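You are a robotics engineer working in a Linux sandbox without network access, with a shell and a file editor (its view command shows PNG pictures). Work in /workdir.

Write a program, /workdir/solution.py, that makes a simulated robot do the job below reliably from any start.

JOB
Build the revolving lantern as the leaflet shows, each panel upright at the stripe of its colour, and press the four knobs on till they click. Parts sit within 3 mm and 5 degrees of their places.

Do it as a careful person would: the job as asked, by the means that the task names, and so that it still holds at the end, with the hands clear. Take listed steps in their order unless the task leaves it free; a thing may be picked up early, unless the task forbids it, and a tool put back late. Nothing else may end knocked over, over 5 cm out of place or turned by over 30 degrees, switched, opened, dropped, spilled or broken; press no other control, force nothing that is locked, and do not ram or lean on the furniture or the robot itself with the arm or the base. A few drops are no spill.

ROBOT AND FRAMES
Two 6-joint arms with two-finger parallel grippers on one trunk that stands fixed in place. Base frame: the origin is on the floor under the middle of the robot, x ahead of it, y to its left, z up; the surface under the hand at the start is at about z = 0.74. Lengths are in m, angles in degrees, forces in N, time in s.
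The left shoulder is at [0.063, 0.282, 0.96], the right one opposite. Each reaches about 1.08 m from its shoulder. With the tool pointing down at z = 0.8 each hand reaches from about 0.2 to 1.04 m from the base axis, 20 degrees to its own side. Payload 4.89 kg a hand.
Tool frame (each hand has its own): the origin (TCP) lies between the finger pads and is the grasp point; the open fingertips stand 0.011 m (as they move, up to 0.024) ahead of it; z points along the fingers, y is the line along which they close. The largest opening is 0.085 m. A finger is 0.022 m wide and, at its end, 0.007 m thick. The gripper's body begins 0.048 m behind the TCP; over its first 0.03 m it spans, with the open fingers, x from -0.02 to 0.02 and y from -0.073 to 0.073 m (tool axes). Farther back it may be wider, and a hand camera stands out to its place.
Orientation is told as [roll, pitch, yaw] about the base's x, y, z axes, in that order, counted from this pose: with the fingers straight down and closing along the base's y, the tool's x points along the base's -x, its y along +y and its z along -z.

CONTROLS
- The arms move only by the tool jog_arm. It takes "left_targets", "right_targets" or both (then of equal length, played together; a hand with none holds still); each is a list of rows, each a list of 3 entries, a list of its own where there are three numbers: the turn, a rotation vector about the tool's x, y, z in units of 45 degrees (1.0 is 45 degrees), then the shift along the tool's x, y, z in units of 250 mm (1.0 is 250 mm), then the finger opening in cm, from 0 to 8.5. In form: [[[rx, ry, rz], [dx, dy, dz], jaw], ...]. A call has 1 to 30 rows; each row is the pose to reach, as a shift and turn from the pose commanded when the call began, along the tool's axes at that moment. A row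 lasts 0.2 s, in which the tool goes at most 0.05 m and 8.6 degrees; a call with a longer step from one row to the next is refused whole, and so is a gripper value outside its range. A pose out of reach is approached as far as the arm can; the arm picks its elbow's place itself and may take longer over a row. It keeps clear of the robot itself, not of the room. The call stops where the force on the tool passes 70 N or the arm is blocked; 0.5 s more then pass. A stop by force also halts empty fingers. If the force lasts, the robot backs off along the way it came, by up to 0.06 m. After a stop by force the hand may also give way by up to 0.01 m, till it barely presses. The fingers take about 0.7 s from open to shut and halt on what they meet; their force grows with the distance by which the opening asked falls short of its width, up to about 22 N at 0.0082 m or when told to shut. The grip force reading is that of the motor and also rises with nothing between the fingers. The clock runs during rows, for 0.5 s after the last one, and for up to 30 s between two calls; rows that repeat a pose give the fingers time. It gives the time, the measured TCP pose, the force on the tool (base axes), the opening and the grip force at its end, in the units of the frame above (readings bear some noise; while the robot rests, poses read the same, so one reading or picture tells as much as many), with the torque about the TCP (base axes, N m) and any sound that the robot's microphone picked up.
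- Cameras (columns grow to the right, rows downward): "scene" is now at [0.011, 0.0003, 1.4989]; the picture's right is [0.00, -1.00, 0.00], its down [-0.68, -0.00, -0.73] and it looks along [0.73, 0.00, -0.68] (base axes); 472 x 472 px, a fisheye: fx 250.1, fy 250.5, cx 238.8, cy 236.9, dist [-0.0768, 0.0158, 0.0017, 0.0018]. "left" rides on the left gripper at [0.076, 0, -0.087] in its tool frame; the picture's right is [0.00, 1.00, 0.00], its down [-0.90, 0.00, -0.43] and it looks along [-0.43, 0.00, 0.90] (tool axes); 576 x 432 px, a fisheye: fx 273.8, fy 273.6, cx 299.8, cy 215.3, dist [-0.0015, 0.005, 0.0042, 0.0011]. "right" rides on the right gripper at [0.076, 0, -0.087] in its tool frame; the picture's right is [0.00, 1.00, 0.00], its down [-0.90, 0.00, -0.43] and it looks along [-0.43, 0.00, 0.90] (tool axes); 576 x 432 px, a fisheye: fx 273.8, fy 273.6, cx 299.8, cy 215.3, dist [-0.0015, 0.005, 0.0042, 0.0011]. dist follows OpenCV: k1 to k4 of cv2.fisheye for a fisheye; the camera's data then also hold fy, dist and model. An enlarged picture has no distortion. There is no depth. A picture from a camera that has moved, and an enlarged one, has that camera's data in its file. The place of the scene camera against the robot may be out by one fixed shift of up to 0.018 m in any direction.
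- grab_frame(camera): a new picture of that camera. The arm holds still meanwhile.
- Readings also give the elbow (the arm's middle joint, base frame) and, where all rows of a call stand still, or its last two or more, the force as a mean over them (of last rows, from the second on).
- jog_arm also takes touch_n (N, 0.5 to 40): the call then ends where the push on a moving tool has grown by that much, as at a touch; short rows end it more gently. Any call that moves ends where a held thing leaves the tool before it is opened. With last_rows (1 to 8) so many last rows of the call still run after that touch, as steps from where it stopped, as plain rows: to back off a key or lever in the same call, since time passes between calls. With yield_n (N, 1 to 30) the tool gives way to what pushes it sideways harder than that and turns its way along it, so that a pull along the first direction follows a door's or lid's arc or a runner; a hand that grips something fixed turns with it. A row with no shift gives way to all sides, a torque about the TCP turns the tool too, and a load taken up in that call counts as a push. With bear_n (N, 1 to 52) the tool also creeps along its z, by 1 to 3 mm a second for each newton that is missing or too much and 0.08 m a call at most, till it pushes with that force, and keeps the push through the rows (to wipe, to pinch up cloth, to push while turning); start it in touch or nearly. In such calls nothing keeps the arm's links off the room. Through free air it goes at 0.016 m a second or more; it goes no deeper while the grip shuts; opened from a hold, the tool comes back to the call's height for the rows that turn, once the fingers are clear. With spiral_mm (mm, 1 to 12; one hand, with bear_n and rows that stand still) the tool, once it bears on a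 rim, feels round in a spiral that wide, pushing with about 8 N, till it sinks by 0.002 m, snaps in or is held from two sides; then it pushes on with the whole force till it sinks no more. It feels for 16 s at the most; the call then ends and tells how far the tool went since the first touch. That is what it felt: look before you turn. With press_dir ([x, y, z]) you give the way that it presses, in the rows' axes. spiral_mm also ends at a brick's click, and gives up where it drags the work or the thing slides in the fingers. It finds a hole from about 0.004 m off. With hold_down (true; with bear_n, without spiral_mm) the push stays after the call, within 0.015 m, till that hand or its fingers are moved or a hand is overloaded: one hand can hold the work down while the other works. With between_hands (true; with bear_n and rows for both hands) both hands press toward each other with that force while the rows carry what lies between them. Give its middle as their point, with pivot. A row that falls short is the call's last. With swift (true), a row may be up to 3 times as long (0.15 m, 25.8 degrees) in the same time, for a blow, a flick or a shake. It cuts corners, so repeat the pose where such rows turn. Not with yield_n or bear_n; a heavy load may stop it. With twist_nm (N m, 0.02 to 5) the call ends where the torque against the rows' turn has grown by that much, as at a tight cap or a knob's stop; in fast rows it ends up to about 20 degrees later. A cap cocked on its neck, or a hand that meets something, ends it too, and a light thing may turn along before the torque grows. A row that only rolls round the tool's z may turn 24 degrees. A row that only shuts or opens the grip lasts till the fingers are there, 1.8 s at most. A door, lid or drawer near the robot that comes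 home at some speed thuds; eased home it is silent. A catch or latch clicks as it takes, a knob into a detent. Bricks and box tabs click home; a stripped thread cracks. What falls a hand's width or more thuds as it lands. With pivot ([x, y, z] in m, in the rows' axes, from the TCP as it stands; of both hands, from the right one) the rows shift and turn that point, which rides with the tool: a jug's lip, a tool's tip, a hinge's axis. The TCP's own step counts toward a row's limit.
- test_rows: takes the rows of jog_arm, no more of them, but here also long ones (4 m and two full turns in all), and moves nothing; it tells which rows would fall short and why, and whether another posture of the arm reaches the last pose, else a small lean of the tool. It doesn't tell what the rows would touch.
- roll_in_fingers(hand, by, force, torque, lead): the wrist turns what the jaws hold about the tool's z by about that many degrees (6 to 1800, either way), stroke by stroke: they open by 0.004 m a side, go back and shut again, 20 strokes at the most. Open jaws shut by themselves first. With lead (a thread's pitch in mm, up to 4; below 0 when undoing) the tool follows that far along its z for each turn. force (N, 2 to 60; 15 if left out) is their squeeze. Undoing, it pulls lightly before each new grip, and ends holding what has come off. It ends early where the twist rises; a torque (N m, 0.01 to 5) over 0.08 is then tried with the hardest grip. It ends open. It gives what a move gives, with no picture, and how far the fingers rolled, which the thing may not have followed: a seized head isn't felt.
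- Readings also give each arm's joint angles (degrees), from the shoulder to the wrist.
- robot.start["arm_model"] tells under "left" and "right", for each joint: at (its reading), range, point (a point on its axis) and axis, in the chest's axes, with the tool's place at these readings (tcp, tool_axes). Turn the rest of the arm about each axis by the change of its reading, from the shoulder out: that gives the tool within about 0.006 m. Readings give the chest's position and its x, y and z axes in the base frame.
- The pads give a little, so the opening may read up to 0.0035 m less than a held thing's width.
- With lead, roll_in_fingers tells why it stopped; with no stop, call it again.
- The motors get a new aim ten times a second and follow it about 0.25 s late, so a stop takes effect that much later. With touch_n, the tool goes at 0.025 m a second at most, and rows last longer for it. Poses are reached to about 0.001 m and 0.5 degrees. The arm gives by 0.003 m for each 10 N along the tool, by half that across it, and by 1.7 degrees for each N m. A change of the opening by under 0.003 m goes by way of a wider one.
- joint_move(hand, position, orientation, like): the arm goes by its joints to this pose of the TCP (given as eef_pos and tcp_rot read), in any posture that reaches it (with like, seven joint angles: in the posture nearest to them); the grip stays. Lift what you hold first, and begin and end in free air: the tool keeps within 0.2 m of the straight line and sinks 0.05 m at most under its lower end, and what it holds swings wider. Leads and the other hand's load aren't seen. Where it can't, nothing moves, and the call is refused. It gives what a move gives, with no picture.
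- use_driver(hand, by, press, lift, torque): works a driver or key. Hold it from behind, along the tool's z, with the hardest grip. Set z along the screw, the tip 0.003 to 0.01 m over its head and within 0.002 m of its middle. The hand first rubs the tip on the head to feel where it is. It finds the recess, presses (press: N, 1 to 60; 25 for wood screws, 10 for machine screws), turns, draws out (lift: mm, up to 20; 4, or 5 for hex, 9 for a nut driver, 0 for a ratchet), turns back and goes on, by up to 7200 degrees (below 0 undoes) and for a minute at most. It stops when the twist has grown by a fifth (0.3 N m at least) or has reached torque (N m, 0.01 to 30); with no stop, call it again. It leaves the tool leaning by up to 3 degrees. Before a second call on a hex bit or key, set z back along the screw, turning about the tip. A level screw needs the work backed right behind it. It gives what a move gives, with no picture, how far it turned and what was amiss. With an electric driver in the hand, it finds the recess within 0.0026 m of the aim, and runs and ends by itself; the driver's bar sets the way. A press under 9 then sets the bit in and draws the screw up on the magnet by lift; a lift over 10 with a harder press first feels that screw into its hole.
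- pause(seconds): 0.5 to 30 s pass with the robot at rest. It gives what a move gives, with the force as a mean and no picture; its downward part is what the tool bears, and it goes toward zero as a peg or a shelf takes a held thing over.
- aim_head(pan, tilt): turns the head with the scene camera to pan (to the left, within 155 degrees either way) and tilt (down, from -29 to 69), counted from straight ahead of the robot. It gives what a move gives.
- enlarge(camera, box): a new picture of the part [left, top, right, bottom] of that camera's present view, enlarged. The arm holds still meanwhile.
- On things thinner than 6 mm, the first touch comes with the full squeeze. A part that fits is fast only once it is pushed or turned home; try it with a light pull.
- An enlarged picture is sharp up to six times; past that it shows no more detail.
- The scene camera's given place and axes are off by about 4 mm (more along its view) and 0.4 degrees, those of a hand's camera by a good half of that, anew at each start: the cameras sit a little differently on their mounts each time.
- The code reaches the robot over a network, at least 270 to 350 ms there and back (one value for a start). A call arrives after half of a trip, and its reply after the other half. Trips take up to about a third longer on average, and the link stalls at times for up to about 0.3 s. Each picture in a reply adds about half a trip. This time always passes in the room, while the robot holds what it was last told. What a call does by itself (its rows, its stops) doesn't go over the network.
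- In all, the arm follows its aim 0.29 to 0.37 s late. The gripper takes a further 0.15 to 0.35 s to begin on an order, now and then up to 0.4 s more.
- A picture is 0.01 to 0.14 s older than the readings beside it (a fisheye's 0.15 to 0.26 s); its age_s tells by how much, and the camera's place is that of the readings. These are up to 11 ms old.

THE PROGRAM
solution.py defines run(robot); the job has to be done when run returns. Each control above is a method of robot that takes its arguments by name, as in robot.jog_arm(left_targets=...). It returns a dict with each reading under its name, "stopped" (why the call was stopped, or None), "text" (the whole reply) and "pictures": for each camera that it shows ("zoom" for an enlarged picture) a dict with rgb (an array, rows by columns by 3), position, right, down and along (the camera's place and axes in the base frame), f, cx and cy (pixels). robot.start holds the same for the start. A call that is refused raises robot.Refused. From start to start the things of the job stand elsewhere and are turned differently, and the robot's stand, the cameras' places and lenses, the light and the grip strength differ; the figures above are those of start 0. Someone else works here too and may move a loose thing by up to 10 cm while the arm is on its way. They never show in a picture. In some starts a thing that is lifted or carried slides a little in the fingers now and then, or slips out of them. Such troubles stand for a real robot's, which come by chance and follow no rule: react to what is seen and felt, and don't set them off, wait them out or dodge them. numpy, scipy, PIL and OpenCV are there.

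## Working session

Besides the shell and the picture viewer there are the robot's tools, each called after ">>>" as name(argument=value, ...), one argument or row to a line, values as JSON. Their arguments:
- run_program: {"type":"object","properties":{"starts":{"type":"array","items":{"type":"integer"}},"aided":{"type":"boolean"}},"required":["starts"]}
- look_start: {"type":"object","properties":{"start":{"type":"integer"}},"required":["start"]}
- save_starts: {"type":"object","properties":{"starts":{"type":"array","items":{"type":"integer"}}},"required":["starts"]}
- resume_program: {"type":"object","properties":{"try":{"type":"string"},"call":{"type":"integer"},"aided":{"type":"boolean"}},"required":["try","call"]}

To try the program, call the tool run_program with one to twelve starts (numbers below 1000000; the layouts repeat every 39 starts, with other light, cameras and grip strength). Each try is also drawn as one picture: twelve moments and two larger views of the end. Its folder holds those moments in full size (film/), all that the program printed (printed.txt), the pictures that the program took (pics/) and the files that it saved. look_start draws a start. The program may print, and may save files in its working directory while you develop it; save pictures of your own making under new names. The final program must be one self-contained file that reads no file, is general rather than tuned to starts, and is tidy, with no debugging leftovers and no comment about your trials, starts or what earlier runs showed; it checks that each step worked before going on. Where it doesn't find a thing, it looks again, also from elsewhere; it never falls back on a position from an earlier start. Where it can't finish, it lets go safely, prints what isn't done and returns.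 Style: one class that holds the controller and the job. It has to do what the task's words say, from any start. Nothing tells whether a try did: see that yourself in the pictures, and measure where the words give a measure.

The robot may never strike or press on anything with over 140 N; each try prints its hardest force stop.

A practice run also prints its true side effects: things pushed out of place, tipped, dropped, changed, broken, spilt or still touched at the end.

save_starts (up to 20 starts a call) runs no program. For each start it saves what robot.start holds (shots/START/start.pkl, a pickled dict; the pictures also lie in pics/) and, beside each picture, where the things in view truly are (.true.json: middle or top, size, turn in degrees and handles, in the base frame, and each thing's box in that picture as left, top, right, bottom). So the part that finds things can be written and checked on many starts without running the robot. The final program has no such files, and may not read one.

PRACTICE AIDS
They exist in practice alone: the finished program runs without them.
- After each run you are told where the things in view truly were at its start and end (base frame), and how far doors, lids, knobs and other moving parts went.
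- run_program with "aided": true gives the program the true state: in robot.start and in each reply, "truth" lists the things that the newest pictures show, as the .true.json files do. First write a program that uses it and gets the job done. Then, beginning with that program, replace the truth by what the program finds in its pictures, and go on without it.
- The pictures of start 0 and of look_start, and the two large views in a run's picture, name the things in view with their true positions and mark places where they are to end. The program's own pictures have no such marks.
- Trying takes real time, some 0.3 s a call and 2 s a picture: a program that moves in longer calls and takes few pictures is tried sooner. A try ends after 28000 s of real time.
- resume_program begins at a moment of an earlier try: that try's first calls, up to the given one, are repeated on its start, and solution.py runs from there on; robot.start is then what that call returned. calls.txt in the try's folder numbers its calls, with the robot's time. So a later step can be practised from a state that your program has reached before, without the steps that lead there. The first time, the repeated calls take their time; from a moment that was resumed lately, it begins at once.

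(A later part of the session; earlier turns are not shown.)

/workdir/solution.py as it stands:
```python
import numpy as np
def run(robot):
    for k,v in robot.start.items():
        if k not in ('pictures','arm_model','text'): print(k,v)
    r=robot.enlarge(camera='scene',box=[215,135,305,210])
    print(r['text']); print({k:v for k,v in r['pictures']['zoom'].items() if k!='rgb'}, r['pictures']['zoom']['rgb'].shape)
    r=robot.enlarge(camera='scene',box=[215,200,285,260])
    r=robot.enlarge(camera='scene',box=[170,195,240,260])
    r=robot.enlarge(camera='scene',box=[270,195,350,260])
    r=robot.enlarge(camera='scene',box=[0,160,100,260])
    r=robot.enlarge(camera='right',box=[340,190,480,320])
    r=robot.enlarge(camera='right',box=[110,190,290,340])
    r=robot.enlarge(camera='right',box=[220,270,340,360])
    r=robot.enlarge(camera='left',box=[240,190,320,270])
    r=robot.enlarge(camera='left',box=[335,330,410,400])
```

View /workdir/pics/m.png

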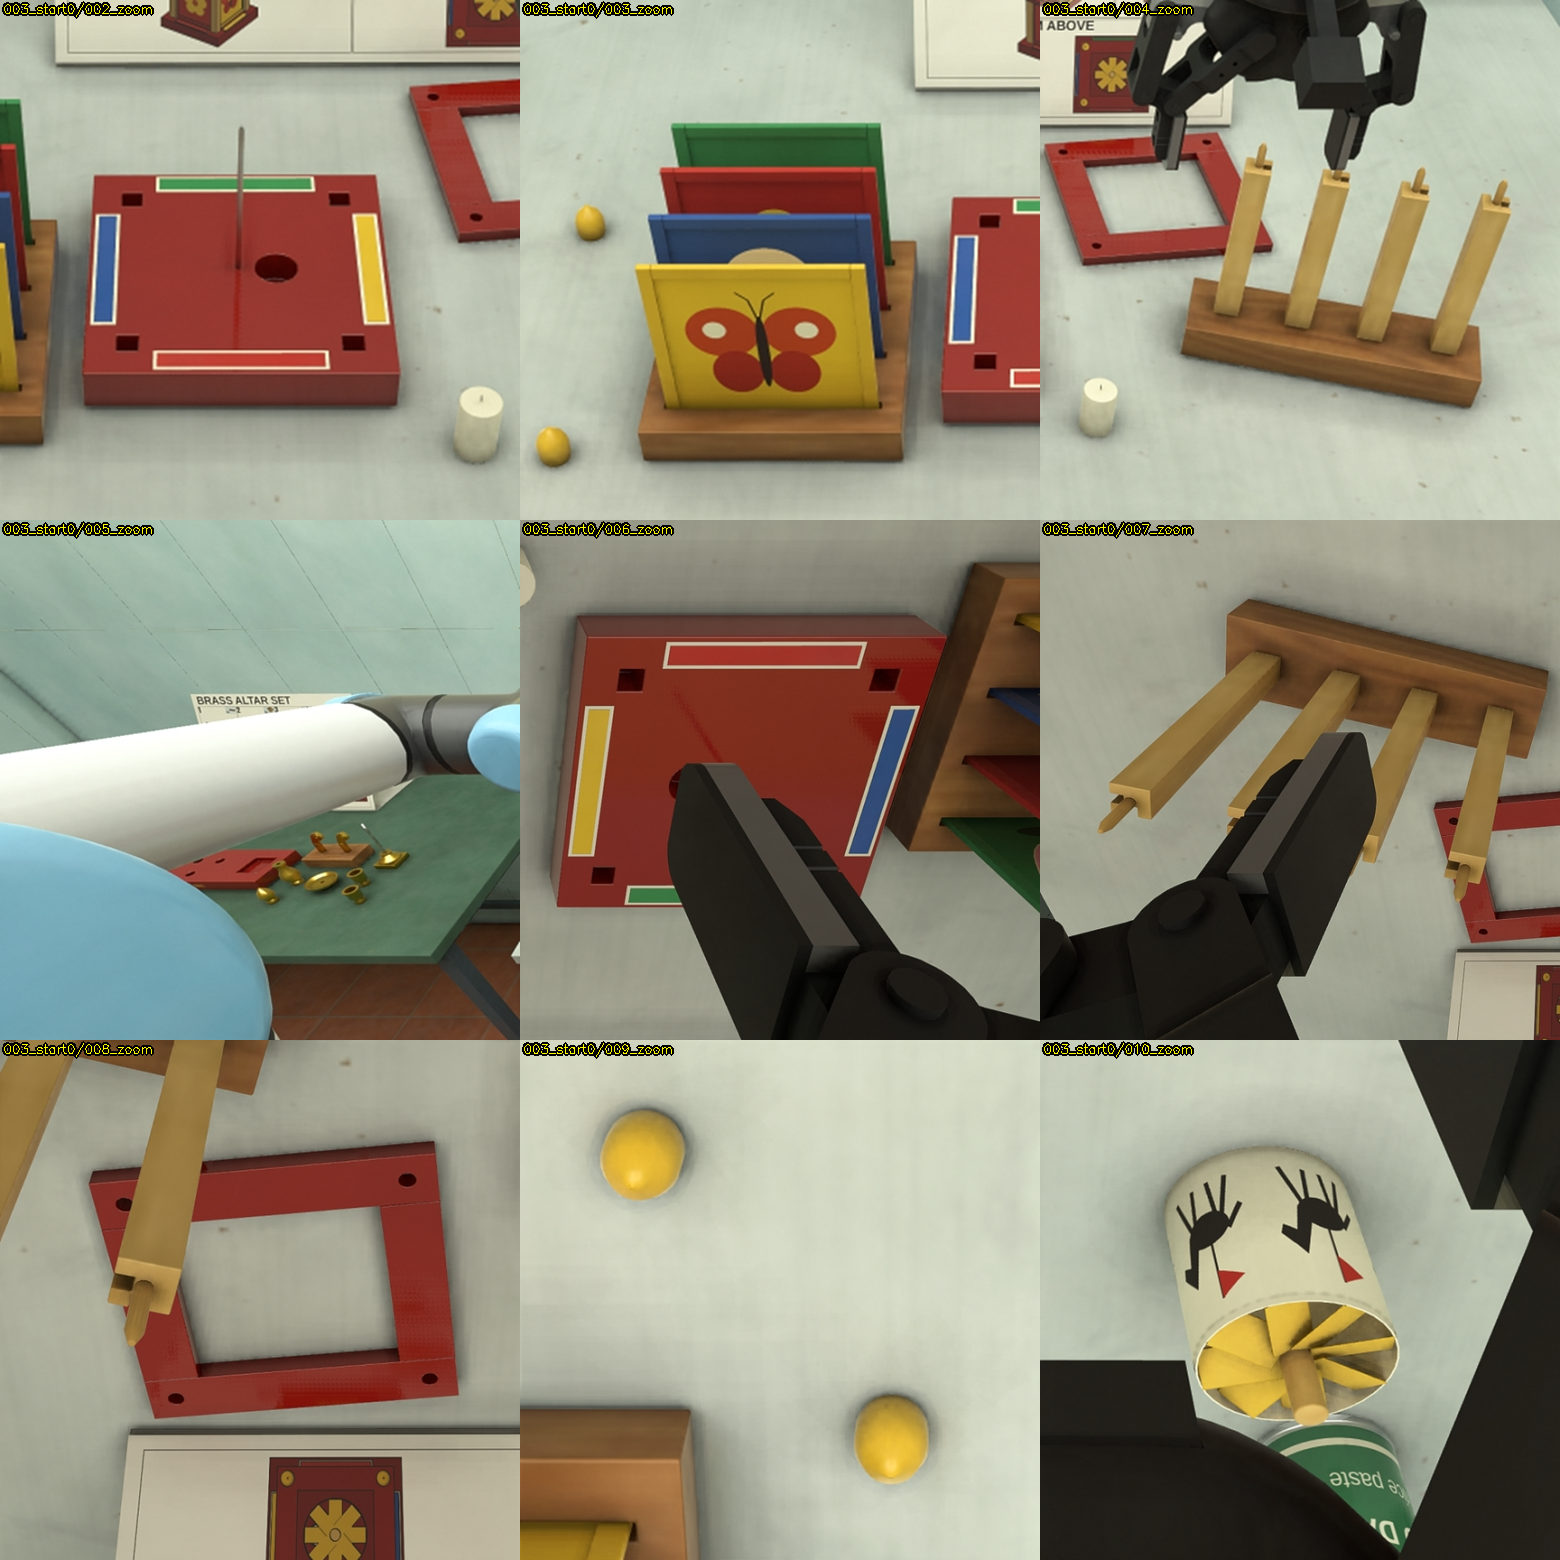

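View /workdir/runs/003_start0/film.png

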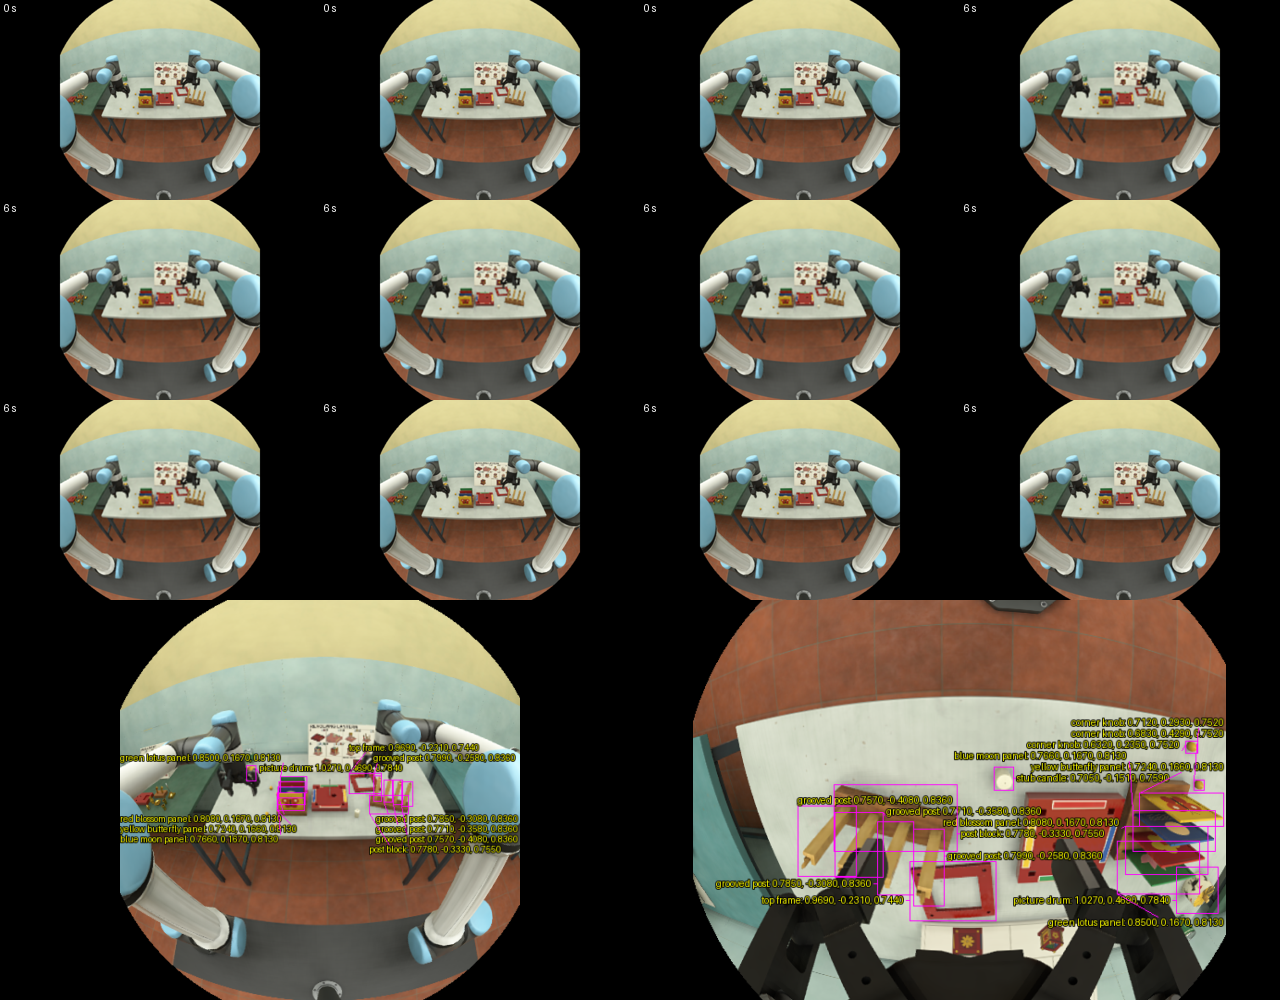

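```bash
cd /workdir; cat > lay.py <<'EOF'
import json,pickle,sys
def things(s):
    T={}
    for c in ['scene','left','right']:
        for t in json.load(open(f'shots/{s}/pics/000_{c}.true.json'))['things']:
            T[(t['name'],tuple(t['centre']))]=t
    return list(T.values())
if __name__=='__main__':
  sizes={}
  for s in range(20):
    st=pickle.load(open(f'shots/{s}/start.pkl','rb'))
    print(s,'L',st['left_eef_pos'],st['left_tcp_rot'],'R',st['right_eef_pos'],st['right_tcp_rot'],st['head pan, tilt'])
    o=''
    for t in things(s):
        sizes.setdefault(t['name'],set()).add((tuple(t['size']),tuple(t['foot_top_z'])))
        o+=f"{t['name'].split()[0][:3]}{t['name'].split()[-1][:3]}({t['centre'][0]:.2f},{t['centre'][1]:.2f},{t['yaw']:.0f}) "
    print('   ',o)
  for k,v in sizes.items(): print(k,v)
EOF
python3 lay.py; python3 - <<'EOF'
import cv2,numpy as np
ims=[cv2.resize(cv2.imread(f'shots/{s}/pics/000_scene.png'),None,fx=0.8,fy=0.8,interpolation=cv2.INTER_AREA) for s in range(20)]
cv2.imwrite('pics/m.png',np.vstack([np.hstack(ims[i*5:i*5+5]) for i in range(4)]))
EOF
```

```text
0 L [0.539, 0.2973, 1.0383] [0.0, 0.0, 0.0] R [0.6468, -0.201, 1.0301] [0.0, 0.0, 0.0] [0.2, 43.0]
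    stucan(0.70,-0.15,117) picdru(1.03,0.47,104) gropos(0.80,-0.26,-105) gropos(0.79,-0.31,-105) gropos(0.77,-0.36,-105) gropos(0.76,-0.41,-105) redpan(0.81,0.17,-90) yelpan(0.72,0.17,-90) grepan(0.85,0.17,-90) blupan(0.77,0.17,-90) topfra(0.97,-0.23,-84) corkno(0.63,0.23,111) corkno(0.68,0.43,-81) corkno(0.91,0.31,56) corkno(0.71,0.29,76) posblo(0.78,-0.33,-105) 
1 L [0.5741, 0.2999, 1.0344] [0.0, 0.0, 0.0] R [0.4009, -0.6005, 1.0003] [0.0, 0.0, 0.0] [19.7, 30.8]
    stucan(0.80,-0.47,83) picdru(1.01,0.17,-21) gropos(0.77,-0.17,-111) gropos(0.76,-0.22,-111) gropos(0.74,-0.27,-111) gropos(0.72,-0.31,-111) redpan(0.75,0.20,-75) yelpan(0.67,0.18,-75) grepan(0.79,0.21,-75) blupan(0.71,0.19,-75) topfra(0.94,-0.33,38) corkno(0.75,0.41,154) corkno(0.88,0.29,-159) corkno(0.82,0.36,112) panblo(0.73,0.20,-75) 
2 L [0.5378, 0.2531, 1.0391] [0.0, 0.0, 0.0] R [0.5202, -0.2086, 1.0657] [0.0, 0.0, 0.0] [-15.0, 38.1]
    stucan(0.81,-0.28,-75) picdru(0.91,0.38,153) gropos(0.72,-0.24,-94) gropos(0.72,-0.29,-94) gropos(0.71,-0.34,-94) gropos(0.71,-0.40,-94) redpan(0.94,0.10,-101) yelpan(0.86,0.11,-101) grepan(0.99,0.09,-101) blupan(0.90,0.10,-101) topfra(0.76,-0.59,-177) corkno(0.74,0.20,96) corkno(0.83,0.40,-4) corkno(0.87,0.23,-93) corkno(0.81,0.30,173) posblo(0.72,-0.32,-94) 
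3 L [0.6131, 0.3555, 1.094] [0.0, 0.0, 0.0] R [0.5613, -0.2083, 1.0758] [0.0, 0.0, 0.0] [1.8, 40.2]
    stucan(0.98,-0.45,70) picdru(0.99,0.51,86) gropos(0.75,-0.07,-70) gropos(0.77,-0.12,-70) gropos(0.79,-0.17,-70) gropos(0.80,-0.22,-70) redpan(0.89,0.31,-84) yelpan(0.81,0.30,-84) grepan(0.93,0.32,-84) blupan(0.85,0.31,-84) topfra(1.06,-0.23,-130) corkno(0.76,0.46,172) corkno(0.79,0.59,175) corkno(0.73,0.35,-98) corkno(0.85,0.48,-101) posblo(0.78,-0.15,-70) 
4 L [0.66, 0.4282, 1.0672] [0.0, 0.0, 0.0] R [0.5811, -0.2119, 1.0325] [0.0, 0.0, 0.0] [23.7, 44.2]
    stucan(0.71,-0.23,-120) picdru(0.69,0.27,-135) gropos(0.78,-0.15,-88) gropos(0.78,-0.20,-88) gropos(0.78,-0.25,-88) gropos(0.78,-0.30,-88) redpan(0.89,0.22,-90) yelpan(0.81,0.22,-90) grepan(0.93,0.22,-90) blupan(0.85,0.22,-90) topfra(0.95,-0.22,61) corkno(0.64,0.39,-155) corkno(0.73,0.40,-138) corkno(0.89,0.41,-162) corkno(0.84,0.38,-14) posblo(0.78,-0.23,-88) 
5 L [0.7133, 0.348, 1.0155] [0.0, 0.0, 0.0] R [0.4024, -0.6085, 0.997] [0.0, 0.0, 0.0] [-6.4, 45.6]
    stucan(0.90,-0.44,57) picdru(1.04,0.36,-104) gropos(0.75,-0.19,-70) gropos(0.77,-0.24,-70) gropos(0.78,-0.29,-70) gropos(0.80,-0.34,-70) redpan(0.80,0.19,-101) yelpan(0.72,0.20,-101) grepan(0.84,0.18,-101) blupan(0.76,0.20,-101) topfra(1.02,-0.30,-173) corkno(0.65,0.37,154) corkno(0.71,0.38,-135) corkno(0.75,0.33,19) corkno(0.82,0.32,68) panblo(0.78,0.19,-101) 
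6 L [0.5607, 0.3577, 1.0573] [0.0, 0.0, 0.0] R [0.6176, -0.1759, 1.0065] [0.0, 0.0, 0.0] [7.7, 41.8]
    stucan(0.65,-0.24,-138) picdru(0.72,0.30,120) gropos(0.75,-0.20,-84) gropos(0.76,-0.25,-84) gropos(0.76,-0.30,-84) gropos(0.77,-0.35,-84) redpan(0.93,0.24,-89) yelpan(0.84,0.24,-89) grepan(0.97,0.24,-89) blupan(0.89,0.24,-89) topfra(0.93,-0.22,-54) corkno(0.67,0.40,-120) corkno(0.72,0.53,-152) corkno(0.81,0.43,-45) corkno(0.92,0.53,-102) posblo(0.76,-0.27,-84) 
7 L [0.5707, 0.1722, 1.0687] [0.0, 0.0, 0.0] R [0.3677, -0.6385, 0.9968] [0.0, 0.0, 0.0] [-16.6, 23.9]
    stucan(0.68,-0.38,-29) picdru(0.96,0.28,125) gropos(0.79,-0.27,-77) gropos(0.80,-0.32,-77) gropos(0.82,-0.37,-77) gropos(0.83,-0.42,-77) redpan(0.81,0.08,-86) yelpan(0.72,0.08,-86) grepan(0.85,0.09,-86) blupan(0.77,0.08,-86) topfra(0.78,-0.63,-1) corkno(0.74,0.19,106) corkno(0.78,0.33,-73) corkno(0.85,0.23,81) corkno(0.69,0.29,-111) panblo(0.79,0.08,-86) 
8 L [0.6007, 0.3582, 1.0435] [0.0, 0.0, 0.0] R [0.5276, -0.1893, 1.0917] [0.0, 0.0, 0.0] [5.1, 40.5]
    stucan(0.84,-0.24,146) picdru(0.99,0.33,39) gropos(0.77,-0.12,-90) gropos(0.77,-0.17,-90) gropos(0.77,-0.22,-90) gropos(0.77,-0.28,-90) redpan(0.84,0.27,-90) yelpan(0.76,0.27,-90) grepan(0.89,0.27,-90) blupan(0.80,0.27,-90) topfra(1.01,-0.20,-50) corkno(0.70,0.31,-121) corkno(0.67,0.35,32) corkno(0.74,0.40,-73) corkno(0.78,0.49,30) panblo(0.83,0.27,-90) 
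9 L [0.6676, 0.2984, 1.0663] [0.0, 0.0, 0.0] R [0.6089, -0.3336, 1.0982] [0.0, 0.0, 0.0] [11.5, 59.1]
    stucan(0.76,-0.56,-166) picdru(0.71,0.20,-163) gropos(0.71,-0.21,-73) gropos(0.72,-0.26,-73) gropos(0.74,-0.31,-73) gropos(0.76,-0.36,-73) redpan(0.96,0.21,-101) yelpan(0.88,0.23,-101) grepan(1.00,0.20,-101) blupan(0.92,0.22,-101) topfra(0.92,-0.32,58) corkno(0.66,0.30,-122) corkno(0.67,0.34,-21) corkno(0.76,0.34,97) corkno(0.84,0.42,97) posblo(0.73,-0.29,-73) 
10 L [0.5468, 0.3203, 1.0702] [0.0, 0.0, 0.0] R [0.6352, -0.261, 1.0345] [0.0, 0.0, 0.0] [4.3, 47.9]
    stucan(0.71,-0.18,163) picdru(0.91,0.37,22) gropos(0.77,-0.24,-91) gropos(0.77,-0.30,-91) gropos(0.77,-0.35,-91) gropos(0.77,-0.40,-91) redpan(0.88,0.17,-101) yelpan(0.80,0.19,-101) grepan(0.92,0.17,-101) blupan(0.84,0.18,-101) topfra(0.94,-0.29,43) corkno(0.70,0.29,37) corkno(0.65,0.45,121) corkno(0.66,0.20,-132) corkno(0.73,0.38,113) posblo(0.77,-0.32,-91) 
11 L [0.5529, 0.2745, 1.0833] [0.0, 0.0, 0.0] R [0.5746, -0.1778, 1.0662] [0.0, 0.0, 0.0] [17.0, 18.5]
    stucan(0.77,-0.43,76) picdru(0.98,0.43,-14) gropos(0.73,-0.16,-63) gropos(0.75,-0.21,-63) gropos(0.78,-0.25,-63) gropos(0.80,-0.30,-63) redpan(0.89,0.24,-86) yelpan(0.81,0.23,-86) grepan(0.93,0.24,-86) blupan(0.85,0.23,-86) topfra(1.01,-0.29,52) corkno(0.71,0.22,-86) corkno(0.73,0.46,-124) corkno(0.82,0.43,-176) corkno(0.72,0.35,-117) posblo(0.77,-0.23,-63) 
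12 L [0.6137, 0.3052, 1.0287] [0.0, 0.0, 0.0] R [0.6235, -0.2226, 1.0048] [0.0, 0.0, 0.0] [14.4, 53.8]
    stucan(0.82,-0.34,-102) picdru(0.95,0.47,133) gropos(0.70,-0.12,-69) gropos(0.71,-0.17,-69) gropos(0.73,-0.22,-69) gropos(0.75,-0.27,-69) redpan(0.78,0.27,-94) yelpan(0.70,0.28,-94) grepan(0.83,0.27,-94) blupan(0.74,0.27,-94) topfra(0.90,-0.13,-95) corkno(0.63,0.45,-144) corkno(0.67,0.49,-156) corkno(0.93,0.33,-72) corkno(0.78,0.47,-12) posblo(0.72,-0.20,-69) 
13 L [0.6613, 0.2857, 1.0733] [0.0, 0.0, 0.0] R [0.59, -0.1728, 1.0864] [0.0, 0.0, 0.0] [-4.3, 19.3]
    stucan(0.86,-0.31,-39) picdru(1.04,0.42,70) gropos(0.76,-0.17,-99) gropos(0.75,-0.23,-99) gropos(0.74,-0.28,-99) gropos(0.74,-0.33,-99) redpan(0.80,0.26,-77) yelpan(0.71,0.24,-77) grepan(0.84,0.27,-77) blupan(0.75,0.25,-77) topfra(0.96,-0.19,90) corkno(0.68,0.41,96) corkno(0.83,0.44,-88) corkno(0.93,0.38,-117) corkno(0.74,0.47,-13) panblo(0.78,0.26,-77) 
14 L [0.6625, 0.2944, 1.0808] [0.0, 0.0, 0.0] R [0.5214, -0.2055, 1.0803] [0.0, 0.0, 0.0] [13.7, 55.1]
    stucan(0.78,-0.48,-18) picdru(0.75,0.48,-48) gropos(0.70,-0.21,-107) gropos(0.68,-0.27,-107) gropos(0.67,-0.32,-107) gropos(0.65,-0.36,-107) redpan(0.88,0.15,-75) yelpan(0.80,0.13,-75) grepan(0.92,0.16,-75) blupan(0.84,0.14,-75) topfra(0.93,-0.30,12) corkno(0.70,0.12,164) corkno(0.70,0.31,151) corkno(0.63,0.17,30) corkno(0.88,0.32,21) posblo(0.68,-0.29,-107) 
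15 L [0.5359, 0.1642, 1.0357] [0.0, 0.0, 0.0] R [0.6378, -0.2218, 1.0051] [0.0, 0.0, 0.0] [-3.0, 41.1]
    stucan(0.65,-0.42,-152) picdru(1.06,0.33,30) gropos(0.76,-0.23,-87) gropos(0.76,-0.28,-87) gropos(0.76,-0.33,-87) gropos(0.77,-0.38,-87) redpan(0.93,0.12,-94) yelpan(0.85,0.12,-94) grepan(0.97,0.12,-94) blupan(0.89,0.12,-94) topfra(0.94,-0.27,171) corkno(0.76,0.07,-150) corkno(0.74,0.41,-26) corkno(0.66,0.19,154) corkno(0.73,0.30,38) posblo(0.76,-0.30,-87) 
16 L [0.6587, 0.2898, 1.0116] [0.0, 0.0, 0.0] R [0.5916, -0.1338, 0.9925] [0.0, 0.0, 0.0] [-0.4, 41.3]
    stucan(0.72,-0.11,-13) picdru(1.01,0.26,-142) gropos(0.84,-0.21,-98) gropos(0.84,-0.26,-98) gropos(0.83,-0.31,-98) gropos(0.82,-0.36,-98) redpan(0.83,0.19,-77) yelpan(0.75,0.17,-77) grepan(0.87,0.20,-77) blupan(0.79,0.18,-77) topfra(1.01,-0.23,-87) corkno(0.75,0.35,-106) corkno(0.92,0.44,159) corkno(0.83,0.34,-177) corkno(0.98,0.40,-144) panblo(0.81,0.19,-77) 
17 L [0.6555, 0.2699, 1.0722] [0.0, 0.0, 0.0] R [0.6423, -0.2142, 1.0132] [0.0, 0.0, 0.0] [-0.9, 52.3]
    stucan(0.97,-0.38,-170) picdru(0.76,0.53,-92) gropos(0.67,-0.17,-98) gropos(0.67,-0.23,-98) gropos(0.66,-0.28,-98) gropos(0.65,-0.33,-98) redpan(0.87,0.25,-79) yelpan(0.79,0.24,-79) grepan(0.91,0.26,-79) blupan(0.83,0.24,-79) topfra(0.91,-0.19,178) corkno(0.71,0.32,-89) corkno(0.65,0.40,-56) corkno(0.86,0.41,-64) corkno(0.65,0.35,-11) posblo(0.66,-0.25,-98) 
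18 L [0.6422, 0.2524, 1.1014] [0.0, 0.0, 0.0] R [0.5616, -0.2834, 1.0204] [0.0, 0.0, 0.0] [0.2, 39.9]
    stucan(0.87,-0.48,153) picdru(0.98,0.42,37) gropos(0.69,-0.17,-79) gropos(0.70,-0.22,-79) gropos(0.71,-0.27,-79) gropos(0.72,-0.32,-79) redpan(0.91,0.24,-84) yelpan(0.83,0.23,-84) grepan(0.95,0.24,-84) blupan(0.87,0.23,-84) topfra(0.92,-0.29,-30) corkno(0.75,0.28,-9) corkno(0.67,0.31,58) corkno(0.85,0.36,-59) corkno(0.78,0.37,17) posblo(0.70,-0.25,-79) 
19 L [0.5664, 0.2997, 1.0487] [0.0, 0.0, 0.0] R [0.5991, -0.2978, 1.0025] [0.0, 0.0, 0.0] [-4.8, 43.7]
    stucan(0.73,-0.44,-145) picdru(1.04,0.36,-92) gropos(0.67,-0.18,-88) gropos(0.67,-0.23,-88) gropos(0.67,-0.28,-88) gropos(0.67,-0.34,-88) redpan(0.92,0.17,-98) yelpan(0.84,0.18,-98) grepan(0.96,0.16,-98) blupan(0.88,0.18,-98) topfra(0.91,-0.34,64) corkno(0.76,0.38,68) corkno(0.76,0.44,22) corkno(0.77,0.20,-132) corkno(0.91,0.41,-111) posblo(0.67,-0.26,-88) 
stub candle {((0.024, 0.024, 0.038), (0.74, 0.778))}
picture drum {((0.084, 0.084, 0.089), (0.74, 0.829))}
grooved post {((0.018, 0.018, 0.171), (0.751, 0.922))}
red blossom panel {((0.122, 0.004, 0.13), (0.748, 0.878))}
yellow butterfly panel {((0.122, 0.004, 0.13), (0.748, 0.878))}
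green lotus panel {((0.122, 0.004, 0.13), (0.748, 0.878))}
blue moon panel {((0.122, 0.004, 0.13), (0.748, 0.878))}
top frame {((0.158, 0.158, 0.009), (0.74, 0.749))}
corner knob {((0.019, 0.019, 0.024), (0.74, 0.764))}
post block {((0.21, 0.06, 0.03), (0.74, 0.77))}
panel block {((0.15, 0.17, 0.026), (0.74, 0.766))}
```

View /workdir/pics/m.png

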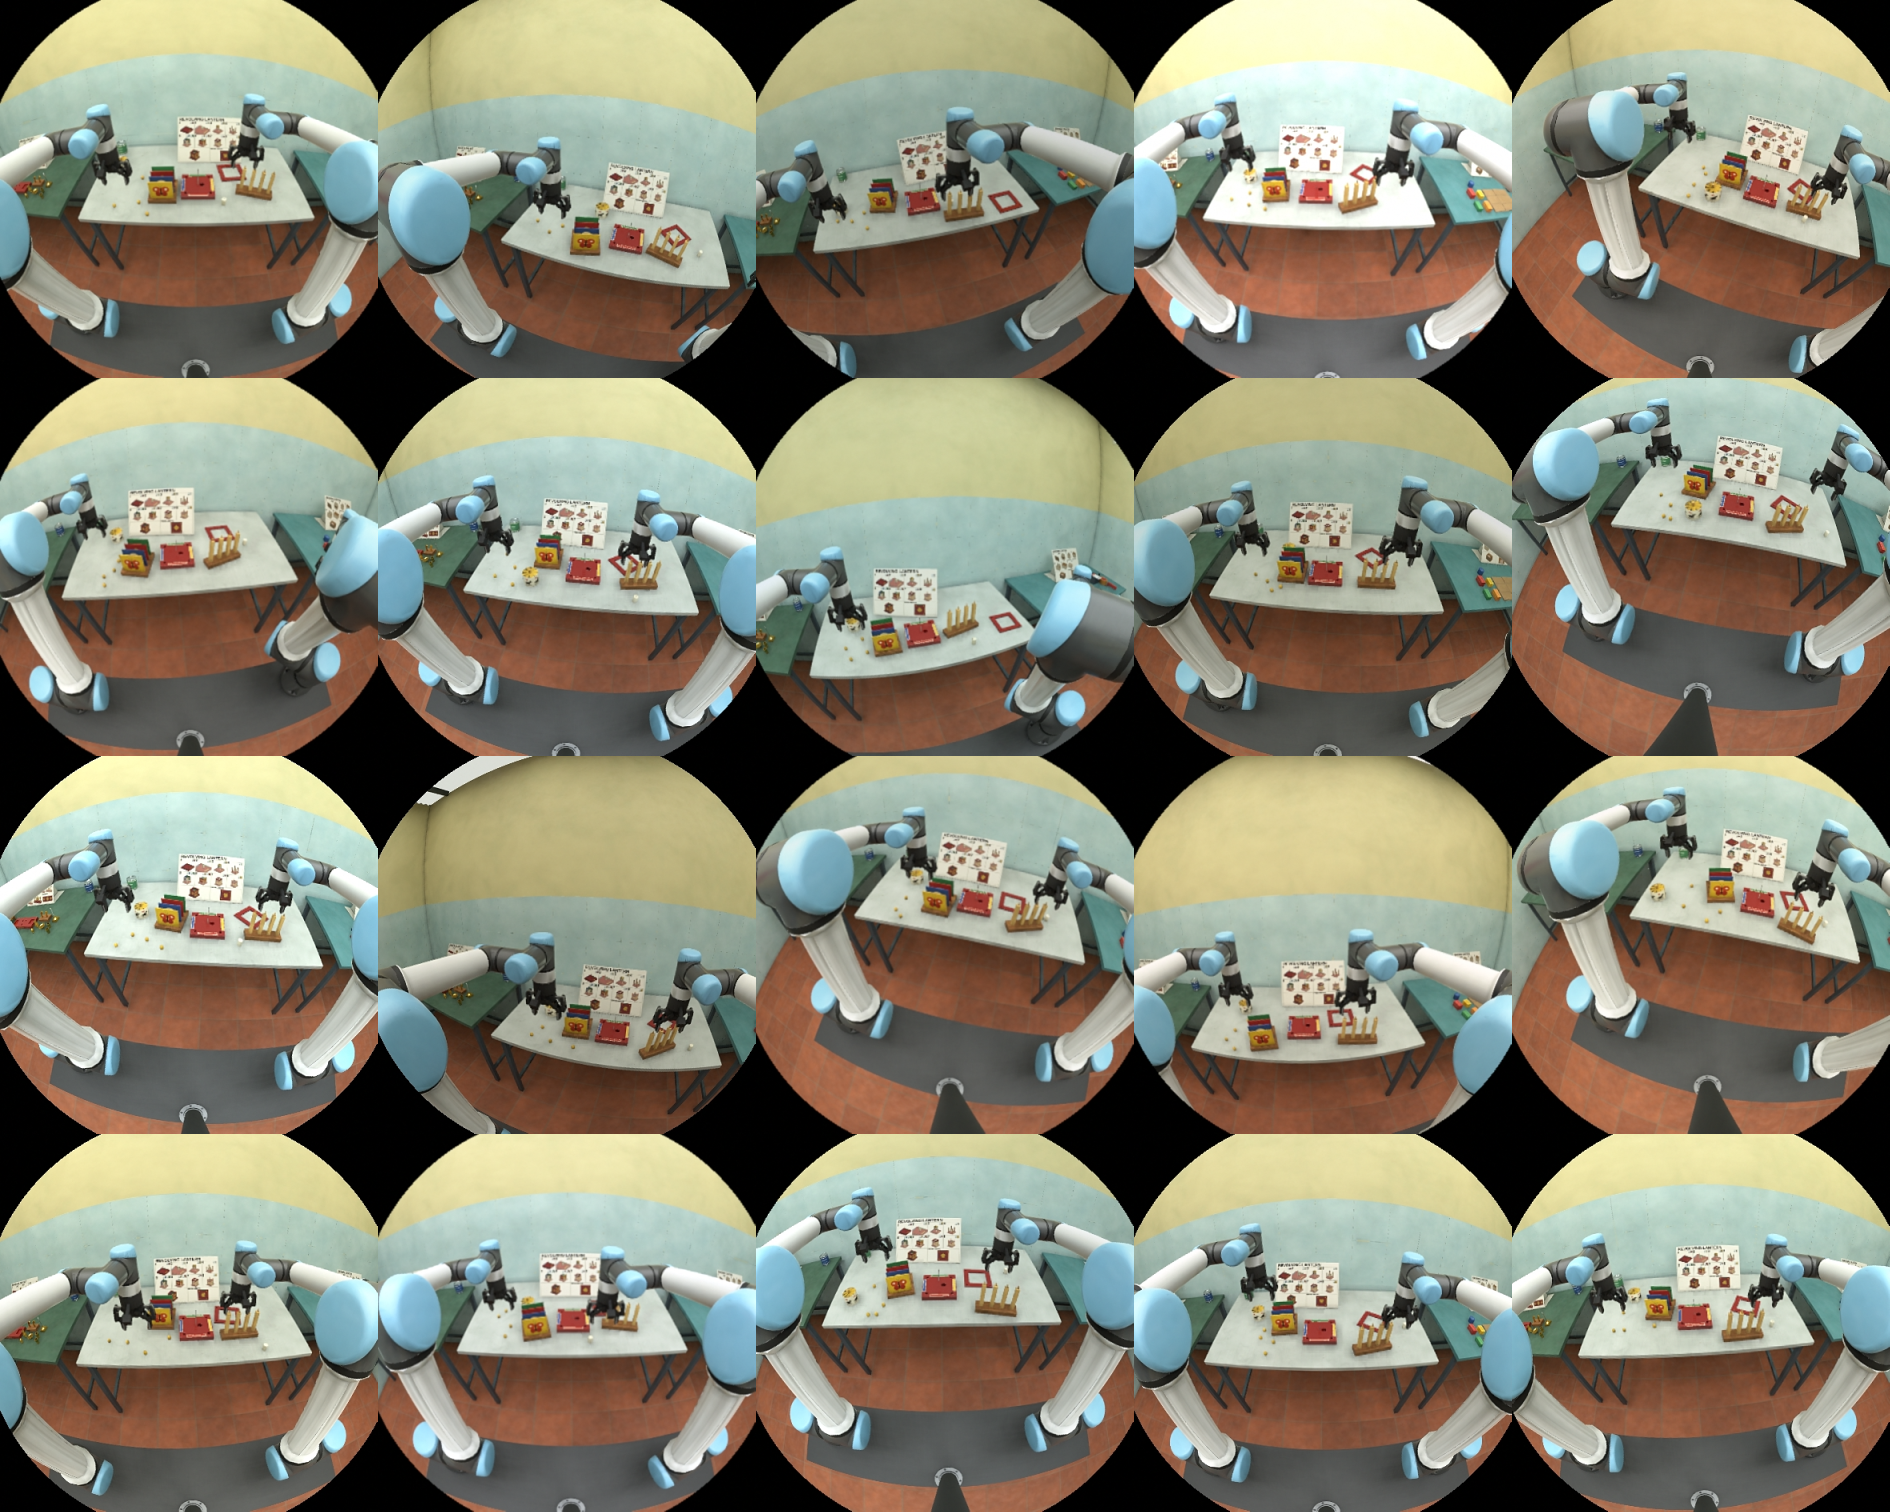

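```bash
cd /workdir; python3 - <<'EOF'
import pickle,json,numpy as np
from lay import things
for s in range(20):
    st=pickle.load(open(f'shots/{s}/start.pkl','rb'))
    L=np.array(st['arm_model']['left']['point'][0]); R=np.array(st['arm_model']['right']['point'][0])
    o=''
    for t in things(s):
        if t['name'] in('picture drum','green lotus panel','top frame','stub candle'):
            b=L if t['centre'][1]>0 else R
            o+=f" {t['name'][:5]} {np.linalg.norm(np.array(t['centre'][:2])-b[:2]):.3f}"
    p=st['pictures']
    print(s,st['chest position'],L,o,'f',p['left']['f'],p['right']['f'],p['left']['rgb'].shape,p['scene']['position'].round(3))
EOF
cat > lib0.py <<'EOF'
import numpy as np, cv2, time, pickle
from scipy.spatial.transform import Rotation as Rot
R0=np.diag([-1.,1.,-1.])
def ori(yaw=0,pitch=0,roll=0): return Rot.from_euler('xyz',[roll,pitch,yaw],degrees=True).as_matrix()@R0
class B:
    def __init__(s,robot):
        s.robot=robot; s.r=dict(robot.start); s.jaw={h:min(8.5,robot.start[h+'_finger_gap']*100) for h in('left','right')}
    def up(s,r):
        s.r.update(r); return r
    def pose(s,h):
        a=s.r[h+'_tcp_rot']; return np.array(s.r[h+'_eef_pos']),ori(a[2],a[1],a[0])
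    def rows(s,h,p,R,jaw,step=0.04,turn=8):
        p0,Ra=s.pose(h)
        if R is None: R=Ra
        d=Ra.T@(np.array(p)-p0); rv=Rot.from_matrix(Ra.T@R).as_rotvec()
        n=int(max(1,np.ceil(np.linalg.norm(d)/step),np.ceil(np.degrees(np.linalg.norm(rv))/turn)))
        return [[(rv*k/n/(np.pi/4)).tolist(),(d*k/n/.25).tolist(),jaw] for k in range(1,n+1)]
    def go(s,h,p,R=None,jaw=None,step=0.04,hold=1,v=True,**kw):
        if jaw is not None: s.jaw[h]=jaw
        if R is None: R=s.pose(h)[1]
        while True:
            rows=s.rows(h,p,R,s.jaw[h],step)
            rows+= [rows[-1]]*hold
            t=time.time()
            r=s.up(s.robot.jog_arm(**{h+'_targets':rows[:30]},**kw))
            if len(rows)<=30 or r['stopped']: break
        if v: s.show(h,r,p)
        return r
    def show(s,h,r,p=None):
        print(h[0],'t',r['time'],'p',r[h+'_eef_pos'],'err',None if p is None else ((np.array(r[h+'_eef_pos'])-p)*1000).round(1),'rot',r[h+'_tcp_rot'],'F',r[h+'_ft_force'],'T',r[h+'_wrist_torque'],'gap',r[h+'_finger_gap'],r[h+'_grasp_force'],'stop',r['stopped'],list(r.get('pictures',{})))
    def zoom(s,h,P,half=60):
        p,R=s.pose(h)
        c=p+R@np.array([.076,0,-.087]); A=np.array([[0,1,0],[-.9029,0,-.43],[-.43,0,.9029]])@R.T
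        q=A@(np.array(P)-c); th=np.arctan2(np.hypot(q[0],q[1]),q[2]); u=np.array([299.8,215.3])+273.8*th*q[:2]/np.hypot(q[0],q[1])
        box=[int(max(0,u[0]-half)),int(max(0,u[1]-half)),int(min(576,u[0]+half)),int(min(432,u[1]+half))]
        return s.robot.enlarge(camera=h,box=box)
EOF
cat lib0.py > solution.py; cat >> solution.py <<'EOF'
def run(robot):
    b=B(robot)
    r=b.go('right',[0.78,-0.02,0.97],ori(0))
    print(r['text']); print([k for k in r])
    r=b.go('right',[0.78,-0.02,0.97],ori(0))
    r=b.up(robot.pause(seconds=1)); b.show('right',r)
    b.zoom('right',[0.79,0,0.765],100)
    for yaw,p in ((90,[0.79,0.03,0.97]),(0,[0.8,0,0.97]),(-90,[0.79,-0.03,0.97]),(-170,[0.76,0,0.97])):
        b.go('right',p,ori(yaw)); b.go('right',p,ori(yaw)); r=b.zoom('right',[0.79,0,0.765],110)
    print(r['text'])
    b.go('right',[0.785,-0.308,0.97],ori(-90))
    b.go('right',[0.785,-0.308,0.97],ori(-15))
    b.zoom('right',[0.785,-0.308,0.91],48)
    b.go('right',[0.785,-0.308,0.97],ori(165-360+20))
    b.zoom('right',[0.785,-0.308,0.91],48)
    b.zoom('right',[0.785,-0.308,0.85],110)
    b.go('left',[0.95,0.469,0.95],ori(0,-20))
    b.zoom('left',[1.027,0.469,0.8],70)
    b.go('left',[0.64,0.429,0.80],ori(0,-30))
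    b.zoom('left',[0.683,0.429,0.752],48)
    b.go('left',[0.64,0.429,0.95],ori(0,0))
    b.go('left',[0.78,0.167,0.95],ori(-90,0))
    b.zoom('left',[0.78,0.167,0.84],110)
EOF
```

```text
0 [0.0001, 0.0, 0.9601] [0.06 0.42 0.  ]  stub  0.699 pictu 0.968 green 0.830 top f 0.928 f 273.8 273.8 (432, 576, 3) [0.011 0.    1.499]
1 [-0.0001, 0.0001, 0.96] [0.06 0.42 0.  ]  stub  0.737 pictu 0.982 green 0.762 top f 0.884 f 273.8 273.8 (432, 576, 3) [0.014 0.036 1.52 ]
2 [0.0001, -0.0001, 0.9599] [0.06 0.42 0.  ]  stub  0.768 pictu 0.854 green 0.984 top f 0.717 f 273.8 273.8 (432, 576, 3) [ 0.012 -0.026  1.507]
3 [-0.0001, -0.0001, 0.96] [0.06 0.42 0.  ]  stub  0.926 pictu 0.934 green 0.878 top f 1.023 f 273.8 273.8 (432, 576, 3) [0.014 0.003 1.504]
4 [0.0001, 0.0, 0.96] [0.06 0.42 0.  ]  stub  0.679 pictu 0.648 green 0.896 top f 0.915 f 273.8 273.8 (432, 576, 3) [0.002 0.038 1.497]
5 [-0.0001, -0.0002, 0.96] [0.06 0.42 0.  ]  stub  0.841 pictu 0.981 green 0.818 top f 0.965 f 273.8 273.8 (432, 576, 3) [ 0.008 -0.01   1.494]
6 [-0.0001, 0.0001, 0.9598] [0.06 0.42 0.  ]  stub  0.612 pictu 0.667 green 0.927 top f 0.897 f 273.8 273.8 (432, 576, 3) [0.011 0.013 1.501]
7 [-0.0, 0.0001, 0.9599] [0.06 0.42 0.  ]  stub  0.624 pictu 0.907 green 0.857 top f 0.754 f 273.8 273.8 (432, 576, 3) [ 0.019 -0.031  1.534]
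8 [-0.0001, 0.0001, 0.96] [0.06 0.42 0.  ]  stub  0.798 pictu 0.936 green 0.840 top f 0.973 f 273.8 273.8 (432, 576, 3) [0.013 0.009 1.503]
9 [-0.0001, -0.0001, 0.96] [0.06 0.42 0.  ]  stub  0.716 pictu 0.692 green 0.965 top f 0.868 f 273.8 273.8 (432, 576, 3) [-0.01   0.016  1.474]
10 [0.0002, -0.0001, 0.9601] [0.06 0.42 0.  ]  stub  0.687 pictu 0.854 green 0.898 top f 0.885 f 273.8 273.8 (432, 576, 3) [0.006 0.007 1.491]
11 [0.0, 0.0001, 0.9601] [0.06 0.42 0.  ]  stub  0.713 pictu 0.917 green 0.893 top f 0.955 f 273.8 273.8 (432, 576, 3) [0.021 0.032 1.544]
12 [0.0, 0.0001, 0.9599] [0.06 0.42 0.  ]  stub  0.768 pictu 0.894 green 0.781 top f 0.887 f 273.8 273.8 (432, 576, 3) [-0.004  0.021  1.482]
13 [0.0002, -0.0, 0.9601] [0.06 0.42 0.  ]  stub  0.805 pictu 0.981 green 0.791 top f 0.928 f 273.8 273.8 (432, 576, 3) [ 0.025 -0.008  1.542]
14 [-0.0001, 0.0, 0.9599] [0.06 0.42 0.  ]  stub  0.722 pictu 0.697 green 0.894 top f 0.873 f 273.8 273.8 (432, 576, 3) [-0.005  0.02   1.48 ]
15 [-0.0001, -0.0, 0.9599] [0.06 0.42 0.  ]  stub  0.586 pictu 1.006 green 0.962 top f 0.888 f 273.8 273.8 (432, 576, 3) [ 0.013 -0.005  1.502]
16 [0.0002, -0.0001, 0.9601] [0.06 0.42 0.  ]  stub  0.728 pictu 0.960 green 0.842 top f 0.969 f 273.8 273.8 (432, 576, 3) [ 1.300e-02 -1.000e-03  1.502e+00]
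17 [-0.0, -0.0002, 0.96] [0.06 0.42 0.  ]  stub  0.915 pictu 0.710 green 0.866 top f 0.884 f 273.8 273.8 (432, 576, 3) [ 0.000e+00 -1.000e-03  1.484e+00]
18 [-0.0001, 0.0, 0.9599] [0.06 0.42 0.  ]  stub  0.811 pictu 0.920 green 0.911 top f 0.873 f 273.8 273.8 (432, 576, 3) [0.014 0.    1.504]
19 [0.0001, 0.0, 0.9598] [0.06 0.42 0.  ]  stub  0.670 pictu 0.987 green 0.941 top f 0.854 f 273.8 273.8 (432, 576, 3) [ 0.01  -0.008  1.498]
```

>>> run_program(
  starts=[0],
)

```text
start 0: the program ran to its end; ended at 55 s after 29 calls; force stops 0; side effects: none; picture: runs/004_start0/film.png
truly, at the start (base frame, m): stub candle middle [0.705, -0.151, 0.759], turned 117.0 degrees; picture drum middle [1.027, 0.469, 0.784], turned 104.0 degrees; grooved post middle [0.799, -0.258, 0.836], turned -105.0 degrees; grooved post middle [0.785, -0.308, 0.836], turned -105.0 degrees; grooved post middle [0.771, -0.358, 0.836], turned -105.0 degrees; grooved post middle [0.757, -0.408, 0.836], turned -105.0 degrees; red blossom panel middle [0.808, 0.167, 0.813], turned -90.0 degrees; yellow butterfly panel middle [0.724, 0.166, 0.813], turned -90.0 degrees; green lotus panel middle [0.85, 0.167, 0.813], turned -90.0 degrees; blue moon panel middle [0.766, 0.167, 0.813], turned -90.0 degrees; top frame middle [0.969, -0.231, 0.744], turned -84.0 degrees; corner knob middle [0.632, 0.235, 0.752], turned 111.0 degrees; corner knob middle [0.683, 0.429, 0.752], turned -81.0 degrees; corner knob middle [0.914, 0.31, 0.752], turned 56.0 degrees; corner knob middle [0.712, 0.293, 0.752], turned 76.0 degrees; post block middle [0.778, -0.333, 0.755], turned -105.0 degrees
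truly, at the end (base frame, m): stub candle middle [0.705, -0.151, 0.759], turned 117.0 degrees; picture drum middle [1.027, 0.469, 0.784], turned 104.0 degrees; grooved post middle [0.799, -0.258, 0.836], turned -105.0 degrees; grooved post middle [0.785, -0.308, 0.836], turned -105.0 degrees; grooved post middle [0.771, -0.358, 0.836], turned -105.0 degrees; grooved post middle [0.757, -0.408, 0.836], turned -105.0 degrees; red blossom panel middle [0.808, 0.167, 0.813], turned -90.0 degrees; yellow butterfly panel middle [0.724, 0.166, 0.813], turned -90.0 degrees; green lotus panel middle [0.85, 0.167, 0.813], turned -90.0 degrees; blue moon panel middle [0.766, 0.167, 0.813], turned -90.0 degrees; top frame middle [0.969, -0.231, 0.744], turned -84.0 degrees; corner knob middle [0.632, 0.235, 0.752], turned 111.0 degrees; corner knob middle [0.683, 0.429, 0.752], turned -81.0 degrees; corner knob middle [0.914, 0.31, 0.752], turned 56.0 degrees; corner knob middle [0.712, 0.293, 0.752], turned 76.0 degrees; panel block middle [0.791, 0.167, 0.753], turned -90.0 degrees
ot [0.0, 0.0, 0.0] F [-0.6, -0.5, 0.3] T [-0.03, -0.03, 0.01] gap 0.0852 0.0 stop None []
r t 5.7 p [0.7806, -0.0206, 0.97] err None rot [0.0, 0.0, 0.0] F [-0.5, 0.1, 0.3] T [-0.03, 0.04, 0.0] gap 0.0852 0.0 stop None []
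r t 9.8 p [0.789, 0.0296, 0.9698] err [-1.  -0.4 -0.2] rot [0.0, 0.0, 90.1] F [-0.2, 0.1, 0.8] T [-0.01, 0.01, 0.02] gap 0.0852 0.1 stop None []
r t 11.2 p [0.7904, 0.0299, 0.9692] err [ 0.4 -0.1 -0.8] rot [0.0, 0.0, 90.0] F [0.8, -0.6, -1.3] T [0.01, 0.0, 0.0] gap 0.0852 0.0 stop None []
r t 15.3 p [0.7996, 0.0002, 0.9711] err [-0.4  0.2  1.1] rot [0.0, 0.0, -0.2] F [0.8, 0.0, -0.3] T [-0.01, -0.02, 0.02] gap 0.0852 0.0 stop None []
r t 16.7 p [0.7998, 0.0002, 0.9689] err [-0.2  0.2 -1.1] rot [0.0, 0.0, -0.1] F [-0.5, -0.2, 0.5] T [0.02, -0.02, 0.01] gap 0.0852 0.0 stop None []
r t 20.9 p [0.7904, -0.0301, 0.9716] err [ 0.4 -0.1  1.6] rot [-0.1, 0.1, -89.9] F [-0.2, -0.2, 0.0] T [0.0, 0.02, -0.01] gap 0.0852 0.1 stop None []
r t 22.2 p [0.7896, -0.0302, 0.9697] err [-0.4 -0.2 -0.3] rot [-0.1, 0.1, -89.9] F [-0.2, -0.4, -1.1] T [0.03, 0.0, 0.01] gap 0.0852 0.1 stop None []
r t 25.8 p [0.7654, -0.0074, 0.97] err [ 5.4 -7.4  0. ] rot [-0.1, 0.2, -154.6] F [0.1, -1.0, -0.9] T [-0.04, 0.0, -0.01] gap 0.0852 0.0 stop None []
r t 27.0 p [0.7654, -0.0075, 0.9699] err [ 5.4 -7.5 -0.1] rot [-0.1, 0.2, -154.5] F [-0.3, 0.2, 0.0] T [-0.01, -0.01, 0.0] gap 0.0852 0.1 stop None []
2.07 times; it has an f, cx and cy of its own
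r t 30.5 p [0.7863, -0.3087, 0.9698] err [ 1.3 -0.7 -0.2] rot [0.0, 0.3, -90.0] F [0.6, 0.2, 0.3] T [-0.02, 0.03, 0.03] gap 0.0852 0.1 stop None []
r t 33.7 p [0.7841, -0.3074, 0.9694] err [-0.9  0.6 -0.6] rot [0.0, -0.1, -14.8] F [0.3, -0.1, 0.2] T [-0.04, 0.02, -0.02] gap 0.0852 0.0 stop None []
r t 39.6 p [0.7858, -0.3085, 0.9701] err [ 0.8 -0.5  0.1] rot [0.0, -0.4, -175.1] F [0.7, -0.8, 0.3] T [0.0, -0.04, -0.01] gap 0.0852 0.1 stop None []
l t 44.4 p [0.9493, 0.4697, 0.9508] err [-0.7  0.7  0.8] rot [-0.1, -20.0, -0.1] F [-0.1, 0.5, -0.2] T [0.0, 0.0, 0.02] gap 0.0854 0.1 stop None []
l t 47.9 p [0.6404, 0.4285, 0.8004] err [ 0.4 -0.5  0.4] rot [0.2, -29.8, -0.2] F [0.4, -0.8, -0.5] T [0.02, -0.02, 0.02] gap 0.0854 0.0 stop None []
l t 50.5 p [0.6402, 0.4299, 0.9471] err [ 0.2  0.9 -2.9] rot [-0.1, -0.1, 0.2] F [-0.6, -1.1, -0.1] T [0.0, -0.02, 0.02] gap 0.0854 0.0 stop None []
l t 54.2 p [0.7794, 0.1669, 0.9519] err [-0.6 -0.1  1.9] rot [0.2, 0.0, -90.0] F [-0.1, 0.0, -0.5] T [-0.02, 0.01, 0.01] gap 0.0854 0.1 stop None []
```

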